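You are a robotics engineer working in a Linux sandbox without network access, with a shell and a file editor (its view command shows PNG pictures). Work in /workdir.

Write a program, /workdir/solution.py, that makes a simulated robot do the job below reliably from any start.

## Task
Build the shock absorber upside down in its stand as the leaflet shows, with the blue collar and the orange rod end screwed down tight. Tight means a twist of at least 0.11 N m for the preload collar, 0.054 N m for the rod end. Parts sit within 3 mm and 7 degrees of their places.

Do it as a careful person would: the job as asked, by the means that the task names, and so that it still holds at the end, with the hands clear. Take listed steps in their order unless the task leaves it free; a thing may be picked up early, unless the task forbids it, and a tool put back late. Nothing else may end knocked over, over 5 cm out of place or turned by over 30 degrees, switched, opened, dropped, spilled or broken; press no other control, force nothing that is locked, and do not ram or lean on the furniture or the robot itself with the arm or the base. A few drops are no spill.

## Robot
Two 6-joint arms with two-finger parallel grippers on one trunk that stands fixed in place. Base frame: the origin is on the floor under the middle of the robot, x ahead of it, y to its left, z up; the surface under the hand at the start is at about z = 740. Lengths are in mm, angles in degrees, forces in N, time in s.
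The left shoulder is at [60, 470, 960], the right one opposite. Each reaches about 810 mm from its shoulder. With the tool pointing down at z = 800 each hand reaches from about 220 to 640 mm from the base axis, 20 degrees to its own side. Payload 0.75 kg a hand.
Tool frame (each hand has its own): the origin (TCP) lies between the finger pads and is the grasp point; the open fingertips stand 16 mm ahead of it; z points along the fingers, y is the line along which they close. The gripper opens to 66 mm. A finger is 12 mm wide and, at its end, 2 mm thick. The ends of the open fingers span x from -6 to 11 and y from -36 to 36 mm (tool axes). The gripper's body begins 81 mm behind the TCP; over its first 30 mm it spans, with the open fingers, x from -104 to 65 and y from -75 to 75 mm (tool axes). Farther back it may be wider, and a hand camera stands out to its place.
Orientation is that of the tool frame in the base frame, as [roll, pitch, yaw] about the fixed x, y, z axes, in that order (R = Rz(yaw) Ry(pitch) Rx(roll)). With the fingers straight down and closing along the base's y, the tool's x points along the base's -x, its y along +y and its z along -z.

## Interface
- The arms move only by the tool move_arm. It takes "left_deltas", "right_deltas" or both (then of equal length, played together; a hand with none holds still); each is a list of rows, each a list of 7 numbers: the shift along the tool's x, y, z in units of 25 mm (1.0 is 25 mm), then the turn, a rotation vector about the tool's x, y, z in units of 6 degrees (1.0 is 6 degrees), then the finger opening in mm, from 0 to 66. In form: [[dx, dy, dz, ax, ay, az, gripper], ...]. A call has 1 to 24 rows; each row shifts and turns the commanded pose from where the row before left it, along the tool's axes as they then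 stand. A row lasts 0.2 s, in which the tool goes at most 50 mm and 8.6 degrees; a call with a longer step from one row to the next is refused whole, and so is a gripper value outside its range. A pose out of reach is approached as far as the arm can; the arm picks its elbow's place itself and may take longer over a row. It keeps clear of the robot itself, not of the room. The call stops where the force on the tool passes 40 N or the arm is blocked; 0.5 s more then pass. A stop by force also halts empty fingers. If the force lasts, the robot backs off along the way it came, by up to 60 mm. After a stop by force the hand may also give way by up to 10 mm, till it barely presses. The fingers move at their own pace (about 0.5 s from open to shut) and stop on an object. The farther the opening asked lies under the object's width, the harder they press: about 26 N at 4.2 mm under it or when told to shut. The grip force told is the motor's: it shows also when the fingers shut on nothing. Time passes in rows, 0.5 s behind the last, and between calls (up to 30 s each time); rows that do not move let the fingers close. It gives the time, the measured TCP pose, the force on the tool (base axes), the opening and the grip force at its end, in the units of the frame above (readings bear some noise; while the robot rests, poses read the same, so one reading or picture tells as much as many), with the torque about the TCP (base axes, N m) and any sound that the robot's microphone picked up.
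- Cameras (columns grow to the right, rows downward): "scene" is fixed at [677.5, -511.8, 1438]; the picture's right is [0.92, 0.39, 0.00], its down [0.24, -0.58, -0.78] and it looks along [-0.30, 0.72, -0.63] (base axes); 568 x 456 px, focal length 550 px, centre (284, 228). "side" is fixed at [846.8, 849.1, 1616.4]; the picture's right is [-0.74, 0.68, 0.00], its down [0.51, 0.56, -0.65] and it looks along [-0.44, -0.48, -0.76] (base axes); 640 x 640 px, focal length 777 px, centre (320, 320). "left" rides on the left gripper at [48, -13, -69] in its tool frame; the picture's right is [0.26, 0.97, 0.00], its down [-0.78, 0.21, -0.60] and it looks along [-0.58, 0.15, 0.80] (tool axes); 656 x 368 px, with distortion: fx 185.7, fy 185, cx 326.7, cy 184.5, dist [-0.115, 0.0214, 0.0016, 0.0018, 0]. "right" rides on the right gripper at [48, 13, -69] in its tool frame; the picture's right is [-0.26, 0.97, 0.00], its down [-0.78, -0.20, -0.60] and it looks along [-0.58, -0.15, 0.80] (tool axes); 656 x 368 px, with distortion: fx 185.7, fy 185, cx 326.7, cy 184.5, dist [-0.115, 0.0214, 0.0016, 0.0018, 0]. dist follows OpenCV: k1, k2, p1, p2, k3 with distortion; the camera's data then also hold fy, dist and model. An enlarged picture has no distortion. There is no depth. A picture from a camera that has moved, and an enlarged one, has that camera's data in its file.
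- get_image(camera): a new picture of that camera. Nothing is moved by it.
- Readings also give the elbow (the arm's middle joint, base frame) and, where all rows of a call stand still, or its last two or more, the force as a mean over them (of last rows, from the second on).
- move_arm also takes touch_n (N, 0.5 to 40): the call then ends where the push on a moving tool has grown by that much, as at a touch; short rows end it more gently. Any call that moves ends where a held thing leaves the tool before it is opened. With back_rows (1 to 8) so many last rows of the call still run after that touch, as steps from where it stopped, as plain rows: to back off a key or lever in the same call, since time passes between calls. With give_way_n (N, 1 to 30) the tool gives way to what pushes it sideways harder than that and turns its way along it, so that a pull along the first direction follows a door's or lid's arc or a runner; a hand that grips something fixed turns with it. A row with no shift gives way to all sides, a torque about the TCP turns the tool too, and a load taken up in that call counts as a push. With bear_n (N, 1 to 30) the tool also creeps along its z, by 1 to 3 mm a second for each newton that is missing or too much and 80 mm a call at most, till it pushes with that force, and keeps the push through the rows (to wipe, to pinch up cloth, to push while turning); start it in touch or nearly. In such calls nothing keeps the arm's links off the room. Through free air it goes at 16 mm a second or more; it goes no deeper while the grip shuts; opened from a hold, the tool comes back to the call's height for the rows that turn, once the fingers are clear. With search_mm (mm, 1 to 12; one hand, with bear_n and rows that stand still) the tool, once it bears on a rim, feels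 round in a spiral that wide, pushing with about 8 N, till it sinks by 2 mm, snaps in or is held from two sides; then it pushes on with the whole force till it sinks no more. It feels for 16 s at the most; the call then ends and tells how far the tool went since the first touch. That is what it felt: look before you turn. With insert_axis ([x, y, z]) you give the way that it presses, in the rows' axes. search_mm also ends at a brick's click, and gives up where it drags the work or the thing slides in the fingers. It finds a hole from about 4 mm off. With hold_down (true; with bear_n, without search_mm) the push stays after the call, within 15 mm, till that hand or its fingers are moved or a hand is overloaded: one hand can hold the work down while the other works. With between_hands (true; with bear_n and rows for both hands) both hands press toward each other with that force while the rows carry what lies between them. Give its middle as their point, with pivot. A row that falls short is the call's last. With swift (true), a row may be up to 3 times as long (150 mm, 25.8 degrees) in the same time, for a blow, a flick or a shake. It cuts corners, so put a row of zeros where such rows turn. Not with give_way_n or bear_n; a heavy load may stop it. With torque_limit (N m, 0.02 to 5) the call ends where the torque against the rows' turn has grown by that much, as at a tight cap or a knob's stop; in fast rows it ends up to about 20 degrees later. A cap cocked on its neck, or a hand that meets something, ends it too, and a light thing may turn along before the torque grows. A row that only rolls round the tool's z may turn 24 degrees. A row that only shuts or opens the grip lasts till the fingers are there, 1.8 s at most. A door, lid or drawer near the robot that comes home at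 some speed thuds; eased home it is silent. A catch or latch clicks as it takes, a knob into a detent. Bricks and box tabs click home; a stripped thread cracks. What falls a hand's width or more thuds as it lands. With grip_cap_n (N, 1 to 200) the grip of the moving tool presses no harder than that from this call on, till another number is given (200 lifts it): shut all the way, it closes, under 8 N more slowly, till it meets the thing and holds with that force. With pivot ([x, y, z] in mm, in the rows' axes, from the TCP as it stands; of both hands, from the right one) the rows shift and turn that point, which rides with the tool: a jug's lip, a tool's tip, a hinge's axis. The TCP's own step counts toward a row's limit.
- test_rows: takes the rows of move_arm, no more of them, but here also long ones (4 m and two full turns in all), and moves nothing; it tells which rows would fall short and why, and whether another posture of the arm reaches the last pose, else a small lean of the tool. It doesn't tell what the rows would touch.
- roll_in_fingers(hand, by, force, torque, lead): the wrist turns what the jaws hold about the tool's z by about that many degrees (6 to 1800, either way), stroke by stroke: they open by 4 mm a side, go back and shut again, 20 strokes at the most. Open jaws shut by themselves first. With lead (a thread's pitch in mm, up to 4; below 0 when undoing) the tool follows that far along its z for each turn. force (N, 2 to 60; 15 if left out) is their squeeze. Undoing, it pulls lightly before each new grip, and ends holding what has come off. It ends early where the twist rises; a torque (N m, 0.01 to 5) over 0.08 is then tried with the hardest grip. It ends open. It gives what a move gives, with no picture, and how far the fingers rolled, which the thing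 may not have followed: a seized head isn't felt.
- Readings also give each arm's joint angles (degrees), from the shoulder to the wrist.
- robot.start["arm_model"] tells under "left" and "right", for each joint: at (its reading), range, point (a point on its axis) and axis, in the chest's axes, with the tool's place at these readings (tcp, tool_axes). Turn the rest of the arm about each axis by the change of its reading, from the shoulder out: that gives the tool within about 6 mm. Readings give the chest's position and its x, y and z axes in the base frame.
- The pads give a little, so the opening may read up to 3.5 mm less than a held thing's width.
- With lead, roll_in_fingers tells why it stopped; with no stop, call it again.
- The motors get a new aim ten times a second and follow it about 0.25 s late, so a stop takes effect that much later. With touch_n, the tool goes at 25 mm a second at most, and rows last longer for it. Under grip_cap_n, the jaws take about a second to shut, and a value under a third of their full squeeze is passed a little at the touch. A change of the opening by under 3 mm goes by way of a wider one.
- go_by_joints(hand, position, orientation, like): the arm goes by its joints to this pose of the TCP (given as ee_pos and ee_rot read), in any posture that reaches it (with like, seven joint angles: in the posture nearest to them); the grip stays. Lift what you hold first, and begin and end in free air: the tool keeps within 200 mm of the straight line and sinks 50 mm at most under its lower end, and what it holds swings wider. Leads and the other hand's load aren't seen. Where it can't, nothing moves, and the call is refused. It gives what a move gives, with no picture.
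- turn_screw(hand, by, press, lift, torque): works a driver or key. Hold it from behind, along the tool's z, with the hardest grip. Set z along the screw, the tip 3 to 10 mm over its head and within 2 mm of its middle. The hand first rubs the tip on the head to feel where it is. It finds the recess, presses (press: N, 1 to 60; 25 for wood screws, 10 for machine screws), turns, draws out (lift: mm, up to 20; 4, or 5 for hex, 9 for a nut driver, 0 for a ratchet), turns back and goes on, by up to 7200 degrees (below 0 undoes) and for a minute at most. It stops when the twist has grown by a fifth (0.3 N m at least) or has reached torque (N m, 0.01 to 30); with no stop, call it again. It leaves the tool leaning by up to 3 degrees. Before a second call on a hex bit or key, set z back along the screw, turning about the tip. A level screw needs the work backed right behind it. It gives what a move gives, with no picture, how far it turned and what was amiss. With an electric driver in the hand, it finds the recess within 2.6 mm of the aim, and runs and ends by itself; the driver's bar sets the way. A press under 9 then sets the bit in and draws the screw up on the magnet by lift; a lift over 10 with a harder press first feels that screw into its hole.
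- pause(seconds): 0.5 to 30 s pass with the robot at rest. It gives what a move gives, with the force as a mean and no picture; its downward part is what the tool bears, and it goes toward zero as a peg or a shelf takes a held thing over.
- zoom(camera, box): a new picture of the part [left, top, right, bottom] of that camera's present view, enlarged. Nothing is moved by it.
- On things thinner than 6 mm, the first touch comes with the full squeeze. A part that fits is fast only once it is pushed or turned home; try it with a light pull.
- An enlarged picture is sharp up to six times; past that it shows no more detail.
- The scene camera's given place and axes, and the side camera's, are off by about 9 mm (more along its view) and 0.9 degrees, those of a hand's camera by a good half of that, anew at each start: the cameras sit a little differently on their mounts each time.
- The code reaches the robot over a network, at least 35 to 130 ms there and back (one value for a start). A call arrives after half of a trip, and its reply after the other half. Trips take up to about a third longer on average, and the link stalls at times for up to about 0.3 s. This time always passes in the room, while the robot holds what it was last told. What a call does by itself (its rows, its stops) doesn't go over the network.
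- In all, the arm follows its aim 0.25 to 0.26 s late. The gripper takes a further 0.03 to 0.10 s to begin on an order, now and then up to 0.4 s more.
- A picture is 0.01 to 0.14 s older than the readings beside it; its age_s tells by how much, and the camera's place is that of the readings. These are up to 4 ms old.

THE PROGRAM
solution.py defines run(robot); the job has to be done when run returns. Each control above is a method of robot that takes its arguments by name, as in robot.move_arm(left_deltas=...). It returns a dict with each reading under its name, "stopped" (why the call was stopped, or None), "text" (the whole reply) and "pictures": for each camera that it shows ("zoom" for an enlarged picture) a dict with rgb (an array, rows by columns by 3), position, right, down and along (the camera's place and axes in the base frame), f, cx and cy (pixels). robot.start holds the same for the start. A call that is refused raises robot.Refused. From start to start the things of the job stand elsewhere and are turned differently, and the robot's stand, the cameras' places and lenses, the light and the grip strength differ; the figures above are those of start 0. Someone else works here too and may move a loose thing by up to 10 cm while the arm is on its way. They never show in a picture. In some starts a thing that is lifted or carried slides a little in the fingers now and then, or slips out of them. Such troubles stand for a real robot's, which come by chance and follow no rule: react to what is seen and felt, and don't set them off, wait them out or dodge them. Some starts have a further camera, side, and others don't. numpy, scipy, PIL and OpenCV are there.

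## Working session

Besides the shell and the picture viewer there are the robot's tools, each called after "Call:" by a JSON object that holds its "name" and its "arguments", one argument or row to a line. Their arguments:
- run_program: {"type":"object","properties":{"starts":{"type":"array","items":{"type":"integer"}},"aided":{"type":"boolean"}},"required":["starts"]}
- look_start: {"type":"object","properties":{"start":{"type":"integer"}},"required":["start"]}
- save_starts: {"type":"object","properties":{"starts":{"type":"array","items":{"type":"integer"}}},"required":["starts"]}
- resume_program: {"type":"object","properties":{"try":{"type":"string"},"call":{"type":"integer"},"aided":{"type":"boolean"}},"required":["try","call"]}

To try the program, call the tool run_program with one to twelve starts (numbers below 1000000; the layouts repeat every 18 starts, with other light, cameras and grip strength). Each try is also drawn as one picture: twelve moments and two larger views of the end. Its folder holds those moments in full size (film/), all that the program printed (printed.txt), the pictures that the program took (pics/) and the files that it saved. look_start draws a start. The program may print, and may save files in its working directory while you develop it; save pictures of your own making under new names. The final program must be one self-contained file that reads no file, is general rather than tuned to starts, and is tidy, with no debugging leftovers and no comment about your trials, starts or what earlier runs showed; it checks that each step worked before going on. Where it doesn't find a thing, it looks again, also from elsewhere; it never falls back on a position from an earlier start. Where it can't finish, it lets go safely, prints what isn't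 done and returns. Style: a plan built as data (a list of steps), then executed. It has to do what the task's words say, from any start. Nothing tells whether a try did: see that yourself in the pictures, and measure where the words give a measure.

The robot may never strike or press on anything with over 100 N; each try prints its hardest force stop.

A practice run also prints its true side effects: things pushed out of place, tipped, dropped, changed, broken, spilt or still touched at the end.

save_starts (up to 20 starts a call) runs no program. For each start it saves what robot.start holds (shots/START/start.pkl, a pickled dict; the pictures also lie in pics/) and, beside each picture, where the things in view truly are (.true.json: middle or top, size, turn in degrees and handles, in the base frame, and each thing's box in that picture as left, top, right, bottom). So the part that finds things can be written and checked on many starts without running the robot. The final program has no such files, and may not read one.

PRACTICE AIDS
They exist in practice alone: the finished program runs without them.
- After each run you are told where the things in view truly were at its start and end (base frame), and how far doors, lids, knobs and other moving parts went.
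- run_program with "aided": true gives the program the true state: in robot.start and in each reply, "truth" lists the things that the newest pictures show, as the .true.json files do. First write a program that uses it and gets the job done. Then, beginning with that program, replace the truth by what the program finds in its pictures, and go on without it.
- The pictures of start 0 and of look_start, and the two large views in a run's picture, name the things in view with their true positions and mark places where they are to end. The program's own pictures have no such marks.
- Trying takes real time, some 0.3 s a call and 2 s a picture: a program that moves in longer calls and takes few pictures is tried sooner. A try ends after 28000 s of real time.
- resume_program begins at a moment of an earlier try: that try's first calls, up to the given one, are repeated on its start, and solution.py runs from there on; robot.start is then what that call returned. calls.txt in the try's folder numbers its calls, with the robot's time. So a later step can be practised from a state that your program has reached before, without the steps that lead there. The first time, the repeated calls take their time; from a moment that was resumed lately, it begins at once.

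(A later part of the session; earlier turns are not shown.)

```bash
cd /workdir; cat src/30_kin.py src/40_arm.py
```

```text
# -------------------------------------------------------------- kinematics

class Linkage:
    """An arm's geometry. Its angles: heading, upper arm, elbow, forearm roll, wrist, tool roll."""

    FLANGE = turn(Y, 90)

    def __init__(self, start, hand):
        model = start["arm_model"][hand]
        chest = np.round(start["chest position"])
        points = np.array(model["point"])
        self.shoulder = chest + points[1]
        self.upper, self.fore = norm(points[3] - points[1]), norm(points[5] - points[3])
        self.tool = norm(model["tcp"] - points[5])
        pose = shift(chest + model["tcp"])
        pose[:3, :3] = np.transpose(model["tool_axes"])
        used = [0, 1, 3, 4, 5, 6]
        zero = (self.angles(pose) - np.array(model["at"])[used]) * [0, 1, 1, 0, 1, 0]
        self.low, self.high = np.array(model["range"])[used].T + zero

    def joints(self, q):
        """The elbow's place and the tool's pose."""
        q = np.moveaxis(np.asarray(q, float), -1, 0)
        elbow = shift(self.shoulder) @ turn(Z, q[0]) @ turn(Y, q[1]) @ shift(X * self.upper)
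        wrist = elbow @ turn(Y, q[2]) @ shift(X * self.fore) @ turn(X, q[3]) @ turn(Y, q[4])
        return origin(elbow), wrist @ turn(X, q[5]) @ shift(X * self.tool) @ self.FLANGE

    def pose(self, q):
        return self.joints(q)[1]

    def angles(self, pose):
        """The angles for a pose, elbow up and wrist bent; out of reach the elbow is straight."""
        reach = origin(pose) - axis_of(pose) * self.tool - self.shoulder
        length = norm(reach)
        cosine = (length ** 2 - self.upper ** 2 - self.fore ** 2) / (2 * self.upper * self.fore)
        elbow = np.arccos(np.clip(cosine, -1, 1))
        raised = np.arctan2(self.fore * np.sin(elbow), self.upper + self.fore * np.cos(elbow))
        upper, elbow = np.degrees([-np.arcsin(reach[..., 2] / length) - raised, elbow])
        m = turn(Y, -upper - elbow) @ turn(Z, -heading(reach)) @ pose @ self.FLANGE.T
        wrist = np.degrees([np.arctan2(m[..., 1, 0], -m[..., 2, 0]), np.arccos(np.clip(m[..., 0, 0], -1, 1)),
                            np.arctan2(m[..., 0, 1], m[..., 0, 2])])
        return np.stack([heading(reach), upper, elbow, *wrist], -1)


def read_pose(reply, hand):
    pose = shift(reply[hand + "_ee_pos"])
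    pose[:3, :3] = Rotation.from_euler("xyz", reply[hand + "_ee_rot"], degrees=True).as_matrix()
    return pose


def camera_pose(picture):
    pose = shift(picture["position"])
    pose[:3, :3] = Rotation.from_matrix(np.c_[picture["right"], picture["down"], picture["along"]]).as_matrix()
    return pose


class Arm:
    """One arm: its calibration, its camera, and its motion through the play of its soft joints."""

    PLAY = np.array([0.16, 0.7, 0.45, 0.13, 0.18, 0.15])

    def __init__(self, robot, hand):
        self.robot, self.hand = robot, hand
        self.linkage = Linkage(robot.start, hand)
        self.side = np.sign(self.linkage.shoulder[1])
        self.lens = robot.start["pictures"][hand]
        self.told_mount = self.mount = inverse(read_pose(robot.start, hand)) @ camera_pose(self.lens)
        self.offsets = np.zeros(6)
        self.opening = 66.0
        self.load, self.load_pose = None, None
        self._read(robot.start)
        self.command, self.play = self.reading, np.zeros(6)

    def _read(self, reply):
        pose = read_pose(reply, self.hand)
        self.reading = self.linkage.angles(pose)
        self.gap = reply[self.hand + "_finger_gap"]
        self.push = reply[self.hand + "_contact_force"][2]
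        self.twist = -float(np.dot(reply[self.hand + "_ft_torque"], axis_of(pose)))

    @property
    def angles(self):
        return self.reading + self.offsets

    @property
    def pose(self):
        return self.linkage.pose(self.angles)

    def distance(self, points):
        """How far points lie from the shoulder, seen from above."""
        return norm((points - self.linkage.shoulder)[..., :2])

    def strain(self, angles):
        """How awkward postures are; infinite for those that the arm cannot take."""
        q = angles - self.offsets
        inside = ((q > self.linkage.low + 4) & (q < self.linkage.high - 4)).all(-1)
        inside &= norm(origin(self.linkage.pose(q))[..., :2]) > 210
        _, _, elbow, forearm, wrist, roll = np.moveaxis(q, -1, 0)
        cost = 3 * ramp(elbow, 45, 22) ** 2 + ramp(wrist, 40, 20) + (forearm / 50) ** 2 + (roll / 150) ** 2
        return np.where(inside & (elbow > 21) & (wrist > 20), cost, np.inf)

    def raised(self, pose, height):
        """A pose lifted to a height, and drawn in as far as the arm's reach demands."""
        pose = shift(Z * max(0, height - origin(pose)[2])) @ pose
        reach = carry(pose, -Z * self.linkage.tool) - self.linkage.shoulder
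        excess = norm(reach[:2]) - np.sqrt(592 ** 2 - reach[2] ** 2)
        return shift(-unit(reach * [1, 1, 0]) * max(0, excess)) @ pose

    def _send(self, commands, **options):
        """Play joint commands as rows. Gives the reason if the arm did not get to their end."""
        poses = self.linkage.pose(np.vstack([self.command, commands]))
        steps = inverse(poses[:-1]) @ poses[1:]
        rows = np.c_[origin(steps) / 25, rotation_vector(steps) / 6, np.full(len(steps), self.opening)].round(7)
        lag = self.command - self.reading
        for first in range(0, len(rows), 24):
            reply = self.robot.move_arm(**{self.hand + "_deltas": rows[first:first + 24].tolist()}, **options)
            self._read(reply)
            self.command = commands[min(first + 24, len(rows)) - 1]
            if reply["stopped"] or norm(origin(self.linkage.pose(self.command) - read_pose(reply, self.hand))) > 45:
                self.command, self.play = self.reading, np.zeros(6)
                return reply["stopped"] or "it fell short"
        self.play = self.play + self.command - self.reading - lag
        return None

    def follow(self, path):
        """Move through joint angles, leading each joint by its play."""
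        start, last, play, commands = self.angles, self.angles, self.play, []
        for angles in path:
            moving = abs(angles - last) > 0.04
            play = np.where(moving, np.sign(angles - last) * self.PLAY, play)
            last = np.where(moving, angles, last)
            commands.append(self.command + angles - start + play - self.play)
        stopped = self._send(commands + commands[-1:] * 2)
        if stopped:
            raise Trouble(f"the {self.hand} arm was stopped: {stopped}")
        short = abs(path[-1] - start)[:5].max() < 3
        self.play = np.clip(play + short * (path[-1] - self.angles), -self.PLAY, self.PLAY)

    def move(self, goal, step=25.0):
        """Move the tool straight to a pose."""
        start = self.pose
        rows = max(norm(origin(goal) - origin(start)) / step, norm(rotation_vector(goal @ inverse(start))) / 6)
        self.follow(self.linkage.angles(between(start, goal, np.linspace(0, 1, int(rows) + 2)[1:])))

    def nudge(self, point, sideways, down=0.0):
        """Shift a point of the tool a little; sideways only by the joints with the least play."""
        angles = self.linkage.angles(shift(-down * Z) @ self.pose)
        fine = np.eye(6)[[0, 4]]
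        rates = (carry(self.linkage.pose(angles + 0.1 * fine), point) - carry(self.linkage.pose(angles), point)) * 10
        angles = angles + np.clip(np.linalg.solve(rates[:, :2].T, sideways[:2]), -1.5, 1.5) @ fine
        self.follow(np.linspace(self.angles, angles, 3 + int(abs(down) / 4))[1:])

    def settle(self, goal, point, tolerance=1.0):
        """Correct until a point of the tool is where the pose goal has it."""
        for _ in range(8):
            error = carry(goal, point) - carry(self.pose, point)
            if abs(error[2]) > 1.2 * tolerance or norm(error[:2]) > 3 * tolerance:
                self.move(goal, 4)
            elif norm(error[:2]) > tolerance:
                self.nudge(point, error)
            else:
                return

    def lower(self, point, line, height, step, tolerance):
        """Lower a point of the tool along the z axis of the pose line. Gives whether it got to the height."""
        pressed, waited = 0.0, 0
        for _ in range(60):
            here = carry(self.pose, point)
            error = origin(line) + axis_of(line) * (here - origin(line))[2] / axis_of(line)[2] - here
            aside = norm(error) > tolerance and waited < 5
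            if pressed > 5 or (here[2] < height + 0.5 and not aside):
                break
            waited = waited + 1 if aside else 0
            down = 0.0 if aside else np.clip(here[2] - height, 1.2, step)
            self.nudge(point, error * (norm(error) > 0.4 * tolerance), down)
            pressed = max(0.0, pressed + 0.9 * down - here[2] + carry(self.pose, point)[2])
        play = self.play
        self.bear(min(self.push, 2))
        self.play = play
        return pressed <= 5

    def bear(self, force):
        """Rest the tool on what is under it with so many N; each mm of aim adds about one."""
        for _ in range(4):
            missing = np.clip(force - self.push, -12, 8)
            if abs(missing) < 2:
                break
            self._send([self.linkage.angles(shift(-missing * Z) @ self.linkage.pose(self.command))])

    def roll(self, angle, rate, **options):
        """Turn the tool about its own axis, by rate degrees a row."""
        shares = np.linspace(0, 1, int(abs(angle) / rate) + 2)[1:]
        return self._send(self.command + np.outer(shares, np.eye(6)[5] * angle), **options)

    def grip(self, opening):
        self.opening = float(np.clip(opening, 0, 66))
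        self._send([self.command])

    def holds(self):
        """Whether the shut fingers stand as wide as their load is."""
        return self.load is not None and -3.8 < self.gap - HANDLING[self.load].width(inverse(self.load_pose)) < 1.2

    def blinds(self):
        return [(self.load.shape, self.pose @ self.load_pose)] if self.load else []

    def release(self, room=20.0):
        self.load = self.load_pose = None
        self.grip(self.gap + room)

    def view(self, box):
        picture = self.robot.zoom(camera=self.hand, box=[int(edge) for edge in box])["pictures"]["zoom"]
        self.reading = self.linkage.angles(camera_pose(picture) @ inverse(self.told_mount))
        return View(picture, self.pose @ self.mount, [(fingers(self.gap), self.pose)])

    def find_mount(self):
        """Find the camera's true pose on the hand from the outlines of the fingers."""
        sights = []
        for opening in (24, 45, 66):
            self.grip(opening)
            view = self.view((207, 90, 447, 230))
            view.camera, view.blinds = np.eye(4), []
            sights.append((view, fingers(self.gap)))
        shifts = grid(range(-18, 19, 3), range(-18, 19, 3), range(-27, 28, 3))
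        tool = inverse(self.told_mount)
        tool = shift(shifts[np.argmax(sum(view.likeness(shape, tool, shifts) for view, shape in sights))]) @ tool
        tool = fit(sights, tool, np.array([8, 8, 8, 0.7, 0.7, 0.7]), tool, 3)
        self.mount = inverse(tool)
        return np.mean([view.agreement(shape, tool) for view, shape in sights]) > 0.6

    def look(self, points, margin):
        """A view that takes in these points and so many mm around them."""
        around = (np.reshape(points, (-1, 1, 3)) + margin * np.vstack([np.eye(3), -np.eye(3)])).reshape(-1, 3)
        local = carry(inverse(self.pose @ self.mount), around)
        flat = local[:, :2] / np.maximum(local[:, 2:], 0.4 * norm(local)[:, None])
        squared = (flat ** 2).sum(1, keepdims=True)
        bent = flat * (1 + self.lens["dist"][0] * squared + self.lens["dist"][1] * squared ** 2)
        pixels = bent * self.lens["f"] + [self.lens["cx"], self.lens["cy"]]
        size = np.array(self.lens["rgb"].shape[1::-1])
        low, high = np.clip([pixels.min(0), pixels.max(0)], 0, size)
        half = np.clip((high - low) / 2, 55, 170)
        middle = np.clip((low + high) / 2, half, size - half)
        return self.view(np.r_[middle - half, middle + half])


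def calibrate(sightings):
    """Set the arms' joint offsets from sightings (arm, kind, tool pose, seen pose) of things flat on the bench."""
    arms = list(dict.fromkeys(sighting[0] for sighting in sightings))
    records = [(arm, kind, arm.linkage.angles(tool) - arm.offsets, inverse(tool) @ seen)
               for arm, kind, tool, seen in sightings]

    def residuals(x, scale):
        offsets = dict(zip(arms, x.reshape(-1, 6)))
        misfits = [x / 2.5]
        for landmark in dict.fromkeys(record[1] for record in records):
            poses = np.array([arm.linkage.pose(reading + offsets[arm]) @ local
                              for arm, kind, reading, local in records if kind is landmark])
            free = np.c_[origin(poses)[:, :2], 2 * wrap(yaw_of(poses) - yaw_of(poses[0]), 180)]
            known = np.c_[(origin(poses)[:, 2] - TABLE) / 2, 1.5 * np.degrees(axis_of(poses)[:, :2])]
            misfits.append(2 * scale * softened(np.c_[free - free.mean(0), known], scale).ravel())
        return np.concatenate(misfits)

    x = np.concatenate([arm.offsets for arm in arms])
    for scale in (30, 4, 1):
        x = least_squares(residuals, x, args=(scale,), max_nfev=15).x
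    for arm, offsets in zip(arms, x.reshape(-1, 6)):
        arm.offsets = offsets
```

```bash
cd /workdir; cat src/50_bench.py
```

```text
# ------------------------------------------------------ the bench, planning

def skin(shape, spacing):
    """Points spread over the sides and tops of a shape."""
    points = []
    for piece in (piece for piece in shape if not piece.flat):
        rings = piece.corners.reshape(2, -1, 3)
        sides = np.roll(rings, -1, 1) - rings

        def shares(length):
            return np.linspace(0, 1, int(length.max() / spacing) + 2)[:, None, None]

        lower, upper = ((ring + shares(norm(sides)) * side).reshape(-1, 3) for ring, side in zip(rings, sides))
        points += [upper + shares(norm(way)) * way for way in (lower - upper, upper.mean(0) - upper)]
    points = np.vstack([each.reshape(-1, 3) for each in points])
    points = points[np.argsort(-points[:, 2], kind="stable")]
    return points[np.unique(np.round(points / spacing), axis=0, return_index=True)[1]]


def levelled(pose):
    return shift([*origin(pose)[:2], TABLE]) @ turn(Z, yaw_of(pose))


def squared_up(kind, pose):
    """A thing's pose with a slight tilt taken out, and with its own y axis level if it is round."""
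    axis = axis_of(pose) * (-1 if kind.reversible and axis_of(pose)[2] < 0 else 1)
    tilt = angle_between(axis, Z)
    tilt -= wrap(tilt, 90) * (abs(wrap(tilt, 90)) < 7)
    frame = turn(Z, heading(axis)) @ turn(Y, tilt)
    if len(kind.yaws) > 1:
        frame = turn(swing(axis, axis_of(frame))) @ shift(-origin(pose)) @ pose
    return shift(kind.middle(pose)) @ frame @ shift(-Z * kind.height / 2)


def hovering(poses, height):
    """Tool poses raised, and drawn aside so that the camera sees past what the fingers hold."""
    return shift(Z * height - 22 * unit(poses[..., :3, 0] * [1, 1, 0])) @ poses


def backed(poses, distance):
    return poses @ shift(-Z * distance)


@dataclass
class Grasp:
    """A way to take a thing: place is the thing's pose, grip the tool's pose in the thing's frame."""

    cost: float
    arm: Arm = None
    place: np.ndarray = None
    grip: np.ndarray = None
    direct: bool = True         # whether it goes straight to its place, or is set down first


class Bench:
    """What is known to be on the bench, and the search for poses that keep clear of it."""

    CELL = 5
    ROWS, COLUMNS = np.arange(180, 680, CELL), np.arange(-480, 480, CELL)
    CELLS = grid(ROWS, COLUMNS, [TABLE])
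    SKINS = {kind: skin(kind.shape[kind is HOLDER:], 15 if kind is LEAFLET else 5)
             for kind in (STAND, HOLDER, LEAFLET, *PARTS)}

    def __init__(self):
        self.places = {}
        self.built = []
        self.builder = None
        self.room = np.zeros(len(self.CELLS))
        self.clutter = np.zeros((0, 3))

    def blinds(self, *but):
        return [(kind.shape, pose) for kind, pose in self.places.items() if kind in PARTS and kind not in but]

    def over(self, kind, points, margin):
        """Which points lie over a thing, or within margin of that."""
        if kind not in self.places:
            return np.zeros(points.shape[:-1], bool)
        frame = levelled(self.places[kind])
        corners = carry(inverse(frame) @ self.places[kind], kind.corners())[:, :2]
        local = carry(inverse(frame), points)[..., :2]
        return ((local > corners.min(0) - margin) & (local < corners.max(0) + margin)).all(-1)

    def floor(self, points, margin=1.5):
        return TABLE + np.maximum(6.0 * self.over(HOLDER, points, margin), 14.0 * self.over(STAND, points, margin))

    def rested(self, kind, pose):
        """A part's pose, squared up, and set on the floor under it unless it is aslant."""
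        pose = squared_up(kind, pose)
        lowest = carry(pose, kind.corners())[:, 2].min()
        floors = self.floor(kind.middle(pose) + grid((-4, 4), (-4, 4), [0]), 0)
        aslant = abs(wrap(angle_between(axis_of(pose), Z), 90)) > 1
        level = np.clip(lowest, TABLE, TABLE + 6) if aslant else floors[abs(floors - lowest).argmin()]
        return shift(Z * (level + kind.corners()[:, 2].min() * abs(axis_of(pose)[2]) - lowest)) @ pose

    def chart(self, views):
        """Map the bare bench and, with a guess at its height, whatever else lies there."""
        seen, bare, coloured = np.zeros((3, len(self.CELLS)), bool)
        for view in views:
            shown, pixels = view.shows(self.CELLS), view.project(self.CELLS)[None]
            seen |= shown
            bare |= shown & (sample(view.colour("bench"), pixels)[0] > 0.5)
            coloured |= shown & (sample(view.colour("yellow") + view.colour("blue"), pixels)[0] > 0.5)
        known = np.any([self.over(kind, self.CELLS, 10) for kind in self.places], 0)

        def patches(cells):
            image = cells.reshape(len(self.ROWS), -1).astype(np.uint8)
            return cv2.morphologyEx(image, cv2.MORPH_OPEN, np.ones((3, 3), np.uint8))

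        self.room = self.CELL * cv2.distanceTransform(1 - patches(~bare & ~known), cv2.DIST_L2, 5).ravel()
        clutter = patches(seen & ~bare & ~known)
        clutter[1::2] = clutter[:, 1::2] = 0
        clutter = clutter.ravel() > 0
        self.clutter = np.vstack([self.CELLS[clutter] + 12 * Z, self.CELLS[clutter & ~coloured] + 42 * Z])

    def clearance(self, arm, angles, opening, points, load=()):
        """How near the hand, its load (pieces in the tool's frame) and the arm come to points, up to 40 mm."""
        pieces = gripper(opening) + list(load)
        normals, offsets = np.vstack([p.normals for p in pieces]), np.concatenate([p.offsets for p in pieces])
        high = points[points[:, 2] > TABLE + 100]
        result = []
        for elbow, pose in zip(*arm.linkage.joints(angles)):
            local = (points - origin(pose)) @ pose[:3, :3]
            local = local[(local[:, 2] < (100 if load else 40)) & (norm(local[:, :2]) < 150)]
            nearest = (local @ normals.T - offsets).reshape(-1, 6).max(1).min(initial=40)
            wrist = carry(pose, -Z * arm.linkage.tool)
            for a, b, radius in ((arm.linkage.shoulder, elbow, 45), (elbow, wrist, 35)):
                along = np.clip((high - a) @ (b - a) / norm(b - a) ** 2, 0, 1)
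                nearest = (norm(high - a - np.outer(along, b - a)) - radius).min(initial=nearest)
            result.append(nearest)
        return np.array(result)

    def solids(self, *but):
        return np.vstack([np.zeros((0, 3))] + [carry(pose, self.SKINS[kind])
                                               for kind, pose in self.places.items() if kind not in but])

    def cost(self, arm, poses, opening, *but):
        """How awkward and how tight tool poses are; infinite where they are impossible."""
        angles = arm.linkage.angles(poses.reshape(-1, 4, 4))
        corners = np.vstack([piece.corners for piece in gripper(opening)])
        placed = carry(poses.reshape(-1, 4, 4), corners)
        above = placed[..., 2] - self.floor(placed) - np.where(corners[:, 2] > 0, 0, 6)
        cost = arm.strain(angles) + np.where(above.min(1) > -0.7, 2 * ramp(above.min(1), 1.2, -0.7), np.inf)
        leaflet = self.solids(*(kind for kind in self.places if kind is not LEAFLET))
        for points, least, ample, weight in ((leaflet, 4, 35, 4), (self.solids(LEAFLET, *but), 0.3, 9, 4),
                                             (self.clutter, -np.inf, 14, 8)):
            possible = np.isfinite(cost)
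            if possible.any():
                clear = self.clearance(arm, angles[possible], opening, points)
                cost[possible] += np.where(clear > least, weight * ramp(clear, ample, max(least, -6)) ** 2, np.inf)
        return cost.reshape(poses.shape[:-2])

    def route(self, arm, goal):
        """Joint angles that lead to a pose: directly where there is room, else over the top."""
        load = []
        if arm.load:
            load = [slab(0, arm.load.height, 2 * arm.load.radius, 2 * arm.load.radius, at=arm.load_pose)]

        heights = np.arange(min(origin(arm.pose)[2], origin(goal)[2]) + 30, 1130, 30)
        detours = [[]] + [[arm.raised(arm.pose, height), arm.raised(goal, height)] for height in heights]
        points, routes = np.vstack([self.solids(), self.clutter + 20 * Z]), []
        for detour in detours:
            stops = np.vstack([arm.angles, arm.linkage.angles(np.array(detour + [goal]))])
            path = np.vstack([np.linspace(a, b, int(abs(b - a) @ [0.3, 0.3, 0.2, 0.15, 0.15, 0.15]) + 2)[1:]
                              for a, b in zip(stops, stops[1:])])
            both = np.linspace(np.vstack([arm.angles, path[:-1]]), path, 4, axis=1).reshape(-1, 6)
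            lowest = carry(arm.linkage.pose(both), np.vstack([p.corners for p in gripper(arm.gap) + load]))
            clear = np.minimum(self.clearance(arm, both, arm.gap, points, load), lowest[..., 2].min(1) - TABLE - 6)
            if clear.min() >= min(22, clear[0] - 2, clear[-1] - 2):
                return path
            routes.append((clear.min(), path))
        clear, path = max(routes, key=lambda route: route[0])
        if clear < 2:
            raise Trouble(f"there is no free way for the {arm.hand} arm")
        return path

    def seated(self, kind):
        """The pose that a part has in its place."""
        if kind is BODY or BODY not in self.built:
            return self.places[STAND] @ shift(Z * HANDLING[kind].level)
        return self.places[BODY] @ shift(Z * (HANDLING[kind].level - HANDLING[BODY].level))

    def way_in(self, kind):
        """How far over its place a part meets the slot or the tip of the shaft."""
        return (STAND.height if kind is BODY else HANDLING[BODY].level + BODY.height) - HANDLING[kind].level

    def mounting_costs(self, arm, kind, grips):
        """The turns in which a part can go to its place, and the cost of each with each grip."""
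        handling = HANDLING[kind]
        targets = self.seated(kind) @ turn(Z, np.arange(0, 360, 180 if kind is BODY else 15))
        down = shift(Z * handling.thread) @ targets[:, None] @ grips
        entry = shift(Z * (self.way_in(kind) + 10)) @ targets[:, None] @ grips
        stages = [down, entry, hovering(entry, 8)]
        if kind is ROD_END:
            stages += [down @ turn(Z, angle) for angle in (30, 60, 90)]
        return targets, np.max([self.cost(arm, stage, max(handling.widths) + 14, kind) for stage in stages], 0)

    def resting_costs(self, arm, kind, grips):
        """Upright poses on the bare bench within the builder's reach, and the cost of each with each grip."""
        usable = (self.room >= 20) & (self.builder.distance(self.CELLS) < 572) & (self.CELLS[:, 0] > 255)
        cells, room = self.CELLS[usable], self.room[usable]
        for margin in range(60, 15, -10):
            for other in (other for other in self.places if other is not kind):
                taken = self.over(other, cells, margin + (60 if other is LEAFLET else -5 if other is HOLDER else 5))
                room = np.where(taken, np.minimum(room, margin - 10), room)
        scores = (6 * ramp(room, 55, 10) ** 2 + 2 * ramp(self.builder.distance(cells), 520, 572) ** 2
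                  + 4 * ramp(arm.distance(cells), 540, 720) + norm(cells - origin(self.places.get(kind, arm.pose))) / 200)
        scores[room < 20] = np.inf
        spots = []
        while len(spots) < 4 and np.isfinite(scores).any():
            spots.append((cells[scores.argmin()], scores.min()))
            scores[norm(cells - spots[-1][0]) < 50] = np.inf
        if not spots:
            raise Trouble(f"there is no room to set the {kind.name} down")
        tilts = np.arange(-HANDLING[kind].rights, HANDLING[kind].rights + 1, 10)
        ways = list(product(spots, range(0, 360, 30), tilts))
        targets = np.array([shift(spot + Z * kind.radius * np.sin(np.radians(abs(tilt))))
                            @ turn(Z, yaw) @ turn(grips[0, :3, 1], tilt) for (spot, _), yaw, tilt in ways])
        extra = np.array([score + abs(tilt) / 4 for (_, score), _, tilt in ways])
        down = targets[:, None] @ grips
        above = arm.strain(arm.linkage.angles(hovering(down, 50)))
        return targets, np.maximum(self.cost(arm, down, max(HANDLING[kind].widths) + 14, kind), above) + extra[:, None]

    def grasp(self, arm, kind, placing_costs, most_lean):
        """The cheapest way for an arm to take a thing, counting what it then costs to put it down."""
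        handling, place = HANDLING[kind], squared_up(kind, self.places[kind])
        ends = [place]
        if kind.reversible and axis_of(place)[2] < 0.5:
            ends.append(place @ shift(Z * kind.height) @ DOWN)
        best = Grasp(np.inf)
        leans = sorted(np.arange(-most_lean, most_lean + 1, 10), key=abs)
        for lean, shallower, end in product(leans, (0, 2, 4), ends):
            extra = (lean / 18) ** 2 + 0.6 * shallower
            if extra >= best.cost:
                continue
            grips = handling.grips(lean, shallower)
            tools = end @ grips
            stages = (tools, backed(tools, 25), backed(tools, 90), shift(Z * 35) @ tools)
            costs = np.max([self.cost(arm, stage, max(handling.widths) + 14, kind) for stage in stages], 0)
            costs += extra + (np.degrees(tools[:, 2, 1]) / 7) ** 2 + (handling.width(grips) - handling.widths[1]) / 2
            if costs.min() < best.cost:
                costs += placing_costs(arm, kind, grips if kind is BODY else grips[:1])[1].min(0)
            if costs.min() < best.cost:
                best = Grasp(costs.min(), arm, end, grips[costs.argmin()])
        return best

    def rolling_costs(self, kind, place):
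        """The builder's upright grips on a threaded part, from its first tool roll to its last, and their costs."""
        tool = shift(carry(place, Z * HANDLING[kind].hold) + Z * HANDLING[kind].pad()[2]) @ turn(Z, yaw_of(place)) @ DOWN
        roll = self.builder.linkage.angles(tool)[5] - self.builder.offsets[5]
        tools = tool @ turn(Z, np.arange(np.ceil(-16.2 - roll / 10), 17 - roll / 10) * 10)
        return tools, self.cost(self.builder, tools, max(HANDLING[kind].widths) + 14, STAND, *PARTS)

    def stroke(self, kind):
        """The tool's pose at the start of a long, free stroke on a part on the shock, and the stroke's angle."""
        tools, costs = self.rolling_costs(kind, self.places[kind])
        sides = np.round(abs(wrap(yaw_of(tools) - yaw_of(self.places[kind]), 180)) / 10)
        extra = np.select([sides == 0, sides == 9], [0, 2], np.inf) if kind is ROD_END else 0 * sides
        cost, first, last = min((costs[first:last + 1].max() + extra[first] + 100 / (last - first), first, last)
                                for last in range(len(tools)) for first in range(last - 2))
        if not np.isfinite(cost):
            raise Trouble(f"there is no room to turn the {kind.name}")
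        return tools[first], 10 * (last - first)

    def viewpoints(self):
        """Up to three poses from which the builder can look down on the shock, the handiest first."""
        arm = self.builder
        poses = hovering(self.rolling_costs(ROD_END, self.seated(ROD_END))[0], 30)
        poses = np.array([arm.raised(pose, 0) for pose in poses])
        rolls = arm.linkage.angles(poses)[:, 5]
        costs = self.cost(arm, poses, 66, STAND, *PARTS) + abs(rolls - arm.angles[5]) / 100
        chosen = []
        while len(chosen) < 3 and np.isfinite(costs).any():
            chosen.append(poses[costs.argmin()])
            costs[abs(rolls - rolls[costs.argmin()]) < 45] = np.inf
        return chosen

    def stand_shift(self):
        """The shift of the stand, none or just under 40 mm, that gives the builder room and reach to screw."""
        stand = self.places[STAND]
        others = np.vstack([self.solids(STAND), self.clutter, carry(self.places[HOLDER], skin(HOLDER.shape, 10))])
        others = others[others[:, 2] < TABLE + 20]

        def cost(way):
            place = shift(way) @ stand
            room = norm(np.maximum(abs(carry(inverse(place), others)[:, :2]) - [44, 32], 0)).min() - 4
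            rolling = [np.minimum(self.rolling_costs(kind, place @ shift(Z * HANDLING[kind].level))[1], 10).mean()
                       for kind in (COLLAR, ROD_END)]
            return sum(rolling) + (3.5 + 6 * ramp(room, 10, 0) if way.any() else 0)

        ways = [np.zeros(3)]
        if cost(ways[0]) > 3.5:
            ways += list(carry(turn(Z, np.arange(0, 360, 15)), X * 39))
        return min(ways, key=cost)
```

```bash
cd /workdir; sed -n 1,290p src/60_job.py
```

```text
# --------------------------------------------------------------------- job

# Where a hand looks out from, above everything on the bench: x, y to its own side, lean, and yaw to that side.
LOOKOUTS = ((300, 150, 0, -15), (380, 110, 5, -15), (430, 130, 15, -15))
TURNED_LOOKOUTS = ((390, 95, 0, 30), (440, 170, 0, -100))
FAR_LOOKOUTS = ((260, 330, 0, 0), (450, 330, 10, 0), (500, 220, 25, -30), (440, 170, 0, 150))
OVER_SHOCK = TABLE + 175
PARKED = (295, 380, 0, -25)
TILES = ((137, 0, 347, 180), (307, 0, 517, 180))
WIDE = (137, 0, 517, 210)
NEARBY = grid(range(-8, 9), range(-8, 9), [0]) * 1.5
GLIMPSED, SEEN, CLEARLY_SEEN = 0.2, 0.35, 0.55


def lookout(arm, x, y, lean, yaw, height=1045):
    return shift([x, arm.side * y, height]) @ turn(Z, arm.side * yaw) @ turn(Y, -lean) @ DOWN


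class Job:
    def __init__(self, robot):
        self.arms = [Arm(robot, hand) for hand in ("left", "right")]
        self.bench = Bench()
        self.places = self.bench.places
        self.stand_slid = False
        self.turned = {}
        self.free_twists = [0.03]   # read while a thread ran freely: the wrist's own friction

    # ---- moving about

    def travel(self, arm, goal):
        """Take an arm to a pose, with the other one out of the way."""
        for other in self.arms:
            if other is not arm:
                self.park(other)
        arm.follow(self.bench.route(arm, goal))

    def park(self, arm):
        goal = lookout(arm, *PARKED, height=1090)
        if norm(origin(arm.pose) - origin(goal)) > 30:
            arm.follow(self.bench.route(arm, goal))

    def raise_hands(self):
        for arm in self.arms:
            arm.move(shift(Z * max(0, 1060 - origin(arm.pose)[2])) @ arm.pose)

    def let_go(self):
        for arm in self.arms:
            if arm.load:
                self.set_down(arm)

    def withdraw(self):
        for arm in self.arms:
            self.park(arm)

    # ---- looking

    def calibrate(self):
        sightings = []
        for arm in self.arms:
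            mounted, before = False, len(sightings)
            for where in LOOKOUTS[::-1] + TURNED_LOOKOUTS:
                self.travel(arm, lookout(arm, *where))
                mounted = mounted or arm.find_mount()
                wide = arm.view(WIDE)
                for kind in (STAND, HOLDER) if mounted else ():
                    sure, pose = spot(wide, kind)
                    if sure > GLIMPSED:
                        view = arm.look(carry(pose, kind.corners()), 8)
                        sure, pose = refine(view, kind, [pose], np.array([10, 10, 10, 4, 4, 4]))
                    if sure > CLEARLY_SEEN:
                        sightings.append((arm, kind, arm.pose, pose))
            if len(sightings) < before + 2:
                raise Trouble(f"the {arm.hand} camera saw too little of the stand and the holder")
        calibrate(sightings)

    def survey(self, *wanted):
        """Find all loose things; where a wanted one is missing, look from farther afield too."""
        loose = [kind for kind in (STAND, HOLDER, LEAFLET, BODY, SPRING, COLLAR, ROD_END, SEAT, BUMP_STOP)
                 if kind not in self.bench.built and (kind in PARTS or kind not in self.places)]
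        views = []
        for lookouts in (LOOKOUTS, TURNED_LOOKOUTS + FAR_LOOKOUTS):
            for arm in sorted(self.arms, key=lambda arm: abs(origin(arm.pose)[1])):
                arm.opening = 66
                for where in lookouts:
                    self.travel(arm, lookout(arm, *where))
                    views += [arm.view(box) for box in TILES]
            for kind in loose:
                self.places.pop(kind, None)
            missing = [kind for kind in loose if not self.recognise(kind, views) and kind in (wanted or loose)]
            if not missing:
                break
        self.bench.chart([view.behind(self.bench.blinds()) for view in views])
        if missing:
            raise Trouble("cannot find the " + ", ".join(kind.name for kind in missing))
        self.bench.builder = min(self.arms, key=lambda arm: arm.distance(origin(self.places[STAND])))

    def recognise(self, kind, views):
        """Note where a thing shows best in these views. Gives whether it shows at all."""
        def allowed(point):
            return on_bench(point) and not (kind is COLLAR and self.bench.over(STAND, point, -22))

        blinds = self.bench.blinds(kind) if kind in PARTS else []
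        sure, pose = ranked(spot(view.behind(blinds), kind, allowed) for view in views)[0]
        if sure > SEEN:
            self.places[kind] = self.bench.rested(kind, pose) if kind in PARTS else levelled(pose)
        return sure > SEEN

    def examine(self, arm, kind, any_way_up=False):
        """Measure a loose thing from close by. Gives how far it is from where it was thought to be."""
        old = self.places[kind]
        view = arm.look(carry(old, kind.corners()), 14).behind(self.bench.blinds(kind))
        guesses, spread = [old], np.array([5, 5, 0.3, 0.3, 0.3, 8 * (kind is not BODY)])
        if any_way_up:
            middle = kind.middle(old)
            guesses += [shift([*middle[:2], self.bench.floor(middle)]) @ pose for pose in kind.attitudes(True)]
        if any_way_up or angle_between(axis_of(old), Z) > 5:
            spread = np.array([5, 5, 1, 5, 5, 15])
        sure, pose = refine(view, kind, guesses, spread, shifts=NEARBY)
        if sure > SEEN:
            self.places[kind] = self.bench.rested(kind, pose) if any_way_up else pose
            return norm(kind.middle(pose) - kind.middle(old))
        if not self.recognise(kind, [arm.view(WIDE)]):
            if kind in PARTS:
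                del self.places[kind]
            raise Trouble(f"the {kind.name} is not where it was")
        return np.inf

    def examine_stand(self, arm):
        """Measure the stand, and the shock in it, as this arm sees them from where it is."""
        old = levelled(self.places[STAND])
        blinds, spread = self.bench.blinds() + arm.blinds(), np.array([5, 5, 3, 0.03, 0.03, 10])
        view = arm.look(carry(old, STAND.corners()), 10).behind(blinds)
        sure, pose = refine(view, STAND, [old], spread, 4, NEARBY)
        if sure < CLEARLY_SEEN:
            elsewhere, guess = spot(arm.look(carry(old, STAND.corners()), 110).behind(arm.blinds()), STAND)
            if elsewhere > GLIMPSED:
                view = arm.look(carry(guess, STAND.corners()), 10).behind(arm.blinds())
                sure, pose = ranked([(sure, pose), refine(view, STAND, [levelled(guess)], spread, 4, NEARBY)])[0]
        if sure < SEEN:
            raise Trouble("the stand is not where it was")
        moved = pose @ inverse(self.places[STAND])
        for kind in (STAND, *self.bench.built):
            self.places[kind] = moved @ self.places[kind]

    def examine_shaft(self, arm):
        """Measure how the body leans in its slot."""
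        body = self.bench.seated(BODY)
        view = arm.look(carry(body, BODY.corners()), 8).behind(self.bench.blinds(BODY) + arm.blinds())
        self.places[BODY] = fit([(view, BODY.shape[1:])], body, np.array([0.1, 0.1, 0.1, 0.2, 0.2, 0]), body, 1.5)

    def examine_load(self, arm):
        """Measure how the held part sits in the fingers."""
        kind = arm.load
        if not arm.holds():
            raise Trouble(f"the {kind.name} has slipped from the fingers")
        view = arm.look(carry(arm.pose @ arm.load_pose, kind.corners()), 6)
        held, pad = arm.pose @ arm.load_pose, carry(arm.pose, HANDLING[kind].pad())
        slides = grid(range(-5, 6), [0], range(-5, 6)) @ arm.pose[:3, :3].T
        spread = np.array([2, 0.1, 2, 0.1, 3, 0.1])
        sure, pose = refine(view, kind, [held], spread, 1.5, axes=arm.pose)
        if sure < CLEARLY_SEEN:
            guesses = [turned_about(held, pad, arm.pose[:3, 1] * angle) for angle in range(-30, 31, 10)]
            sure, pose = ranked([(sure + 0.05, pose), refine(view, kind, guesses, spread, 2, slides, arm.pose)])[0]
        if sure > GLIMPSED:
            arm.load_pose = inverse(arm.pose) @ pose

    def examine_mounted(self, arm, kind, heights):
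        """Look for a part on the shock, about these heights over its place. Gives whether it is there."""
        seated = self.bench.seated(kind)
        guesses = seated @ shift(np.outer(heights, Z))
        view = arm.look(carry(guesses, kind.corners()), 10).behind(self.bench.blinds(kind))
        if kind is BODY:
            view.blinds.append((STAND.shape, self.places[STAND]))
        if kind is ROD_END:
            guesses = [guess @ turn(Z, yaw) for guess in guesses for yaw in kind.yaws]
        sure, pose = refine(view, kind, guesses, np.array([0.5, 0.5, 2, 0.5, 0.5, 15 * (kind is ROD_END)]))
        there = sure > SEEN and norm(origin(inverse(seated) @ pose)[:2]) < 4
        if there:
            self.places[kind] = pose
        return there

    def inspect(self, kind):
        """Look for a part on the shock, from several sides if need be. Gives its height over its place, or None."""
        arm = self.bench.builder
        heights = [HANDLING[kind].thread]
        for viewpoint in self.bench.viewpoints():
            self.travel(arm, viewpoint)
            self.examine_stand(arm)
            if self.examine_mounted(arm, kind, heights):
                return origin(inverse(self.bench.seated(kind)) @ self.places[kind])[2]
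            heights = np.arange(0, self.bench.way_in(kind) + 5, 5)
        return None

    # ---- taking and putting

    def choose_grasp(self, kind):
        """Take a part straight to its place where that is easy; else have either arm set it down handier first."""
        bench = self.bench
        if kind is STAND:
            return bench.grasp(bench.builder, kind, lambda *_: (None, np.zeros(1)), HANDLING[kind].lean)
        grasps = [bench.grasp(arm, kind, bench.mounting_costs, HANDLING[kind].lean)
                  for arm in (self.arms if kind is BODY else [bench.builder])]
        if kind is not BODY and grasps[0].cost > 8:
            for arm in self.arms:
                grasp = bench.grasp(arm, kind, bench.resting_costs, 60)
                grasps.append(replace(grasp, cost=grasp.cost + 8, direct=False))
        return min(grasps, key=lambda grasp: grasp.cost)

    def approach(self, kind):
        """Bring open fingers close over a thing that has been seen twice in the same place."""
        examined = False
        for _ in range(8):
            grasp = self.choose_grasp(kind)
            if grasp.arm is None:
                raise Trouble(f"no hand can get at the {kind.name}")
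            arm, self.places[kind] = grasp.arm, grasp.place
            arm.opening = float(HANDLING[kind].width(grasp.grip)) + 14
            self.travel(arm, backed(grasp.place @ grasp.grip, 90))
            if not examined:
                examined = self.examine(arm, kind, kind not in (STAND, BODY)) < 15
                if kind is BODY:
                    self.align_with_holder(arm)
                continue
            arm.move(backed(grasp.place @ grasp.grip, 28))
            examined = self.examine(arm, kind) < 5
            if examined:
                return grasp
        raise Trouble(f"the {kind.name} does not stay put")

    def align_with_holder(self, arm):
        """A body standing in the holder hides its tab, which lies along the holder."""
        if axis_of(self.places[BODY])[2] > 0.9:
            self.examine(arm, HOLDER)
            self.places[BODY] = shift(origin(self.places[BODY])) @ turn(Z, yaw_of(self.places[HOLDER]))

    def take(self, kind):
        """Grip a thing where it lies."""
        grasp = self.approach(kind)
        arm, pad = grasp.arm, HANDLING[kind].pad()

        def goal():
            place = self.places[kind]
            if len(kind.yaws) == 1:
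                place = shift(kind.middle(place) - kind.middle(grasp.place)) @ grasp.place
            return place @ grasp.grip

        arm.settle(backed(goal(), 18), pad, 2)
        arm.move(backed(goal(), 5), 6)
        arm.settle(goal(), pad)
        if self.examine(arm, kind) > 4:
            raise Trouble(f"the {kind.name} has moved")
        arm.settle(goal(), pad)
        held = inverse(arm.pose) @ goal() @ inverse(grasp.grip)
        held[1, 3] = inverse(grasp.grip)[1, 3]
        arm.grip(0)
        arm.load, arm.load_pose = kind, held
        if not arm.holds():
            raise Trouble(f"the fingers missed the {kind.name}")
        return grasp

    def lift(self, arm):
        kind = arm.load
        start, foot = arm.pose, origin(arm.load_pose)
        del self.places[kind]
        for height in (6, 12, 18) if kind is BODY else ():
            arm.nudge(foot, carry(start, foot) - carry(arm.pose, foot), (origin(arm.pose) - origin(start))[2] - height)
        arm.move(shift(Z * 35) @ start, 10)
        self.examine_load(arm)

    def set_down(self, arm):
        """Stand the held part upright on a bare spot."""
        kind = arm.load
        for _ in range(2):
            targets, costs = self.bench.resting_costs(arm, kind, inverse(arm.load_pose)[None])
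            if not np.isfinite(costs.min()):
                raise Trouble(f"the {kind.name} cannot be set down as it is held")
            target, before = targets[costs.argmin()], arm.load_pose
            self.travel(arm, shift(Z * 30) @ target @ inverse(arm.load_pose))
            self.examine_load(arm)
            if angle_between(axis_of(before), axis_of(arm.load_pose)) < 5:
                break
        arm.move(shift(Z * 12) @ target @ inverse(arm.load_pose), 8)
        arm.lower(origin(arm.load_pose), shift(origin(target)), origin(target)[2] - 0.5, 3, 5)
        arm.release(14)
        self.places[kind] = levelled(target)
        arm.move(backed(arm.pose, 50), 12)

    def insert(self, arm):
        """Lower the held part into its place and let go of it there."""
        kind, handling = arm.load, HANDLING[arm.load]
```

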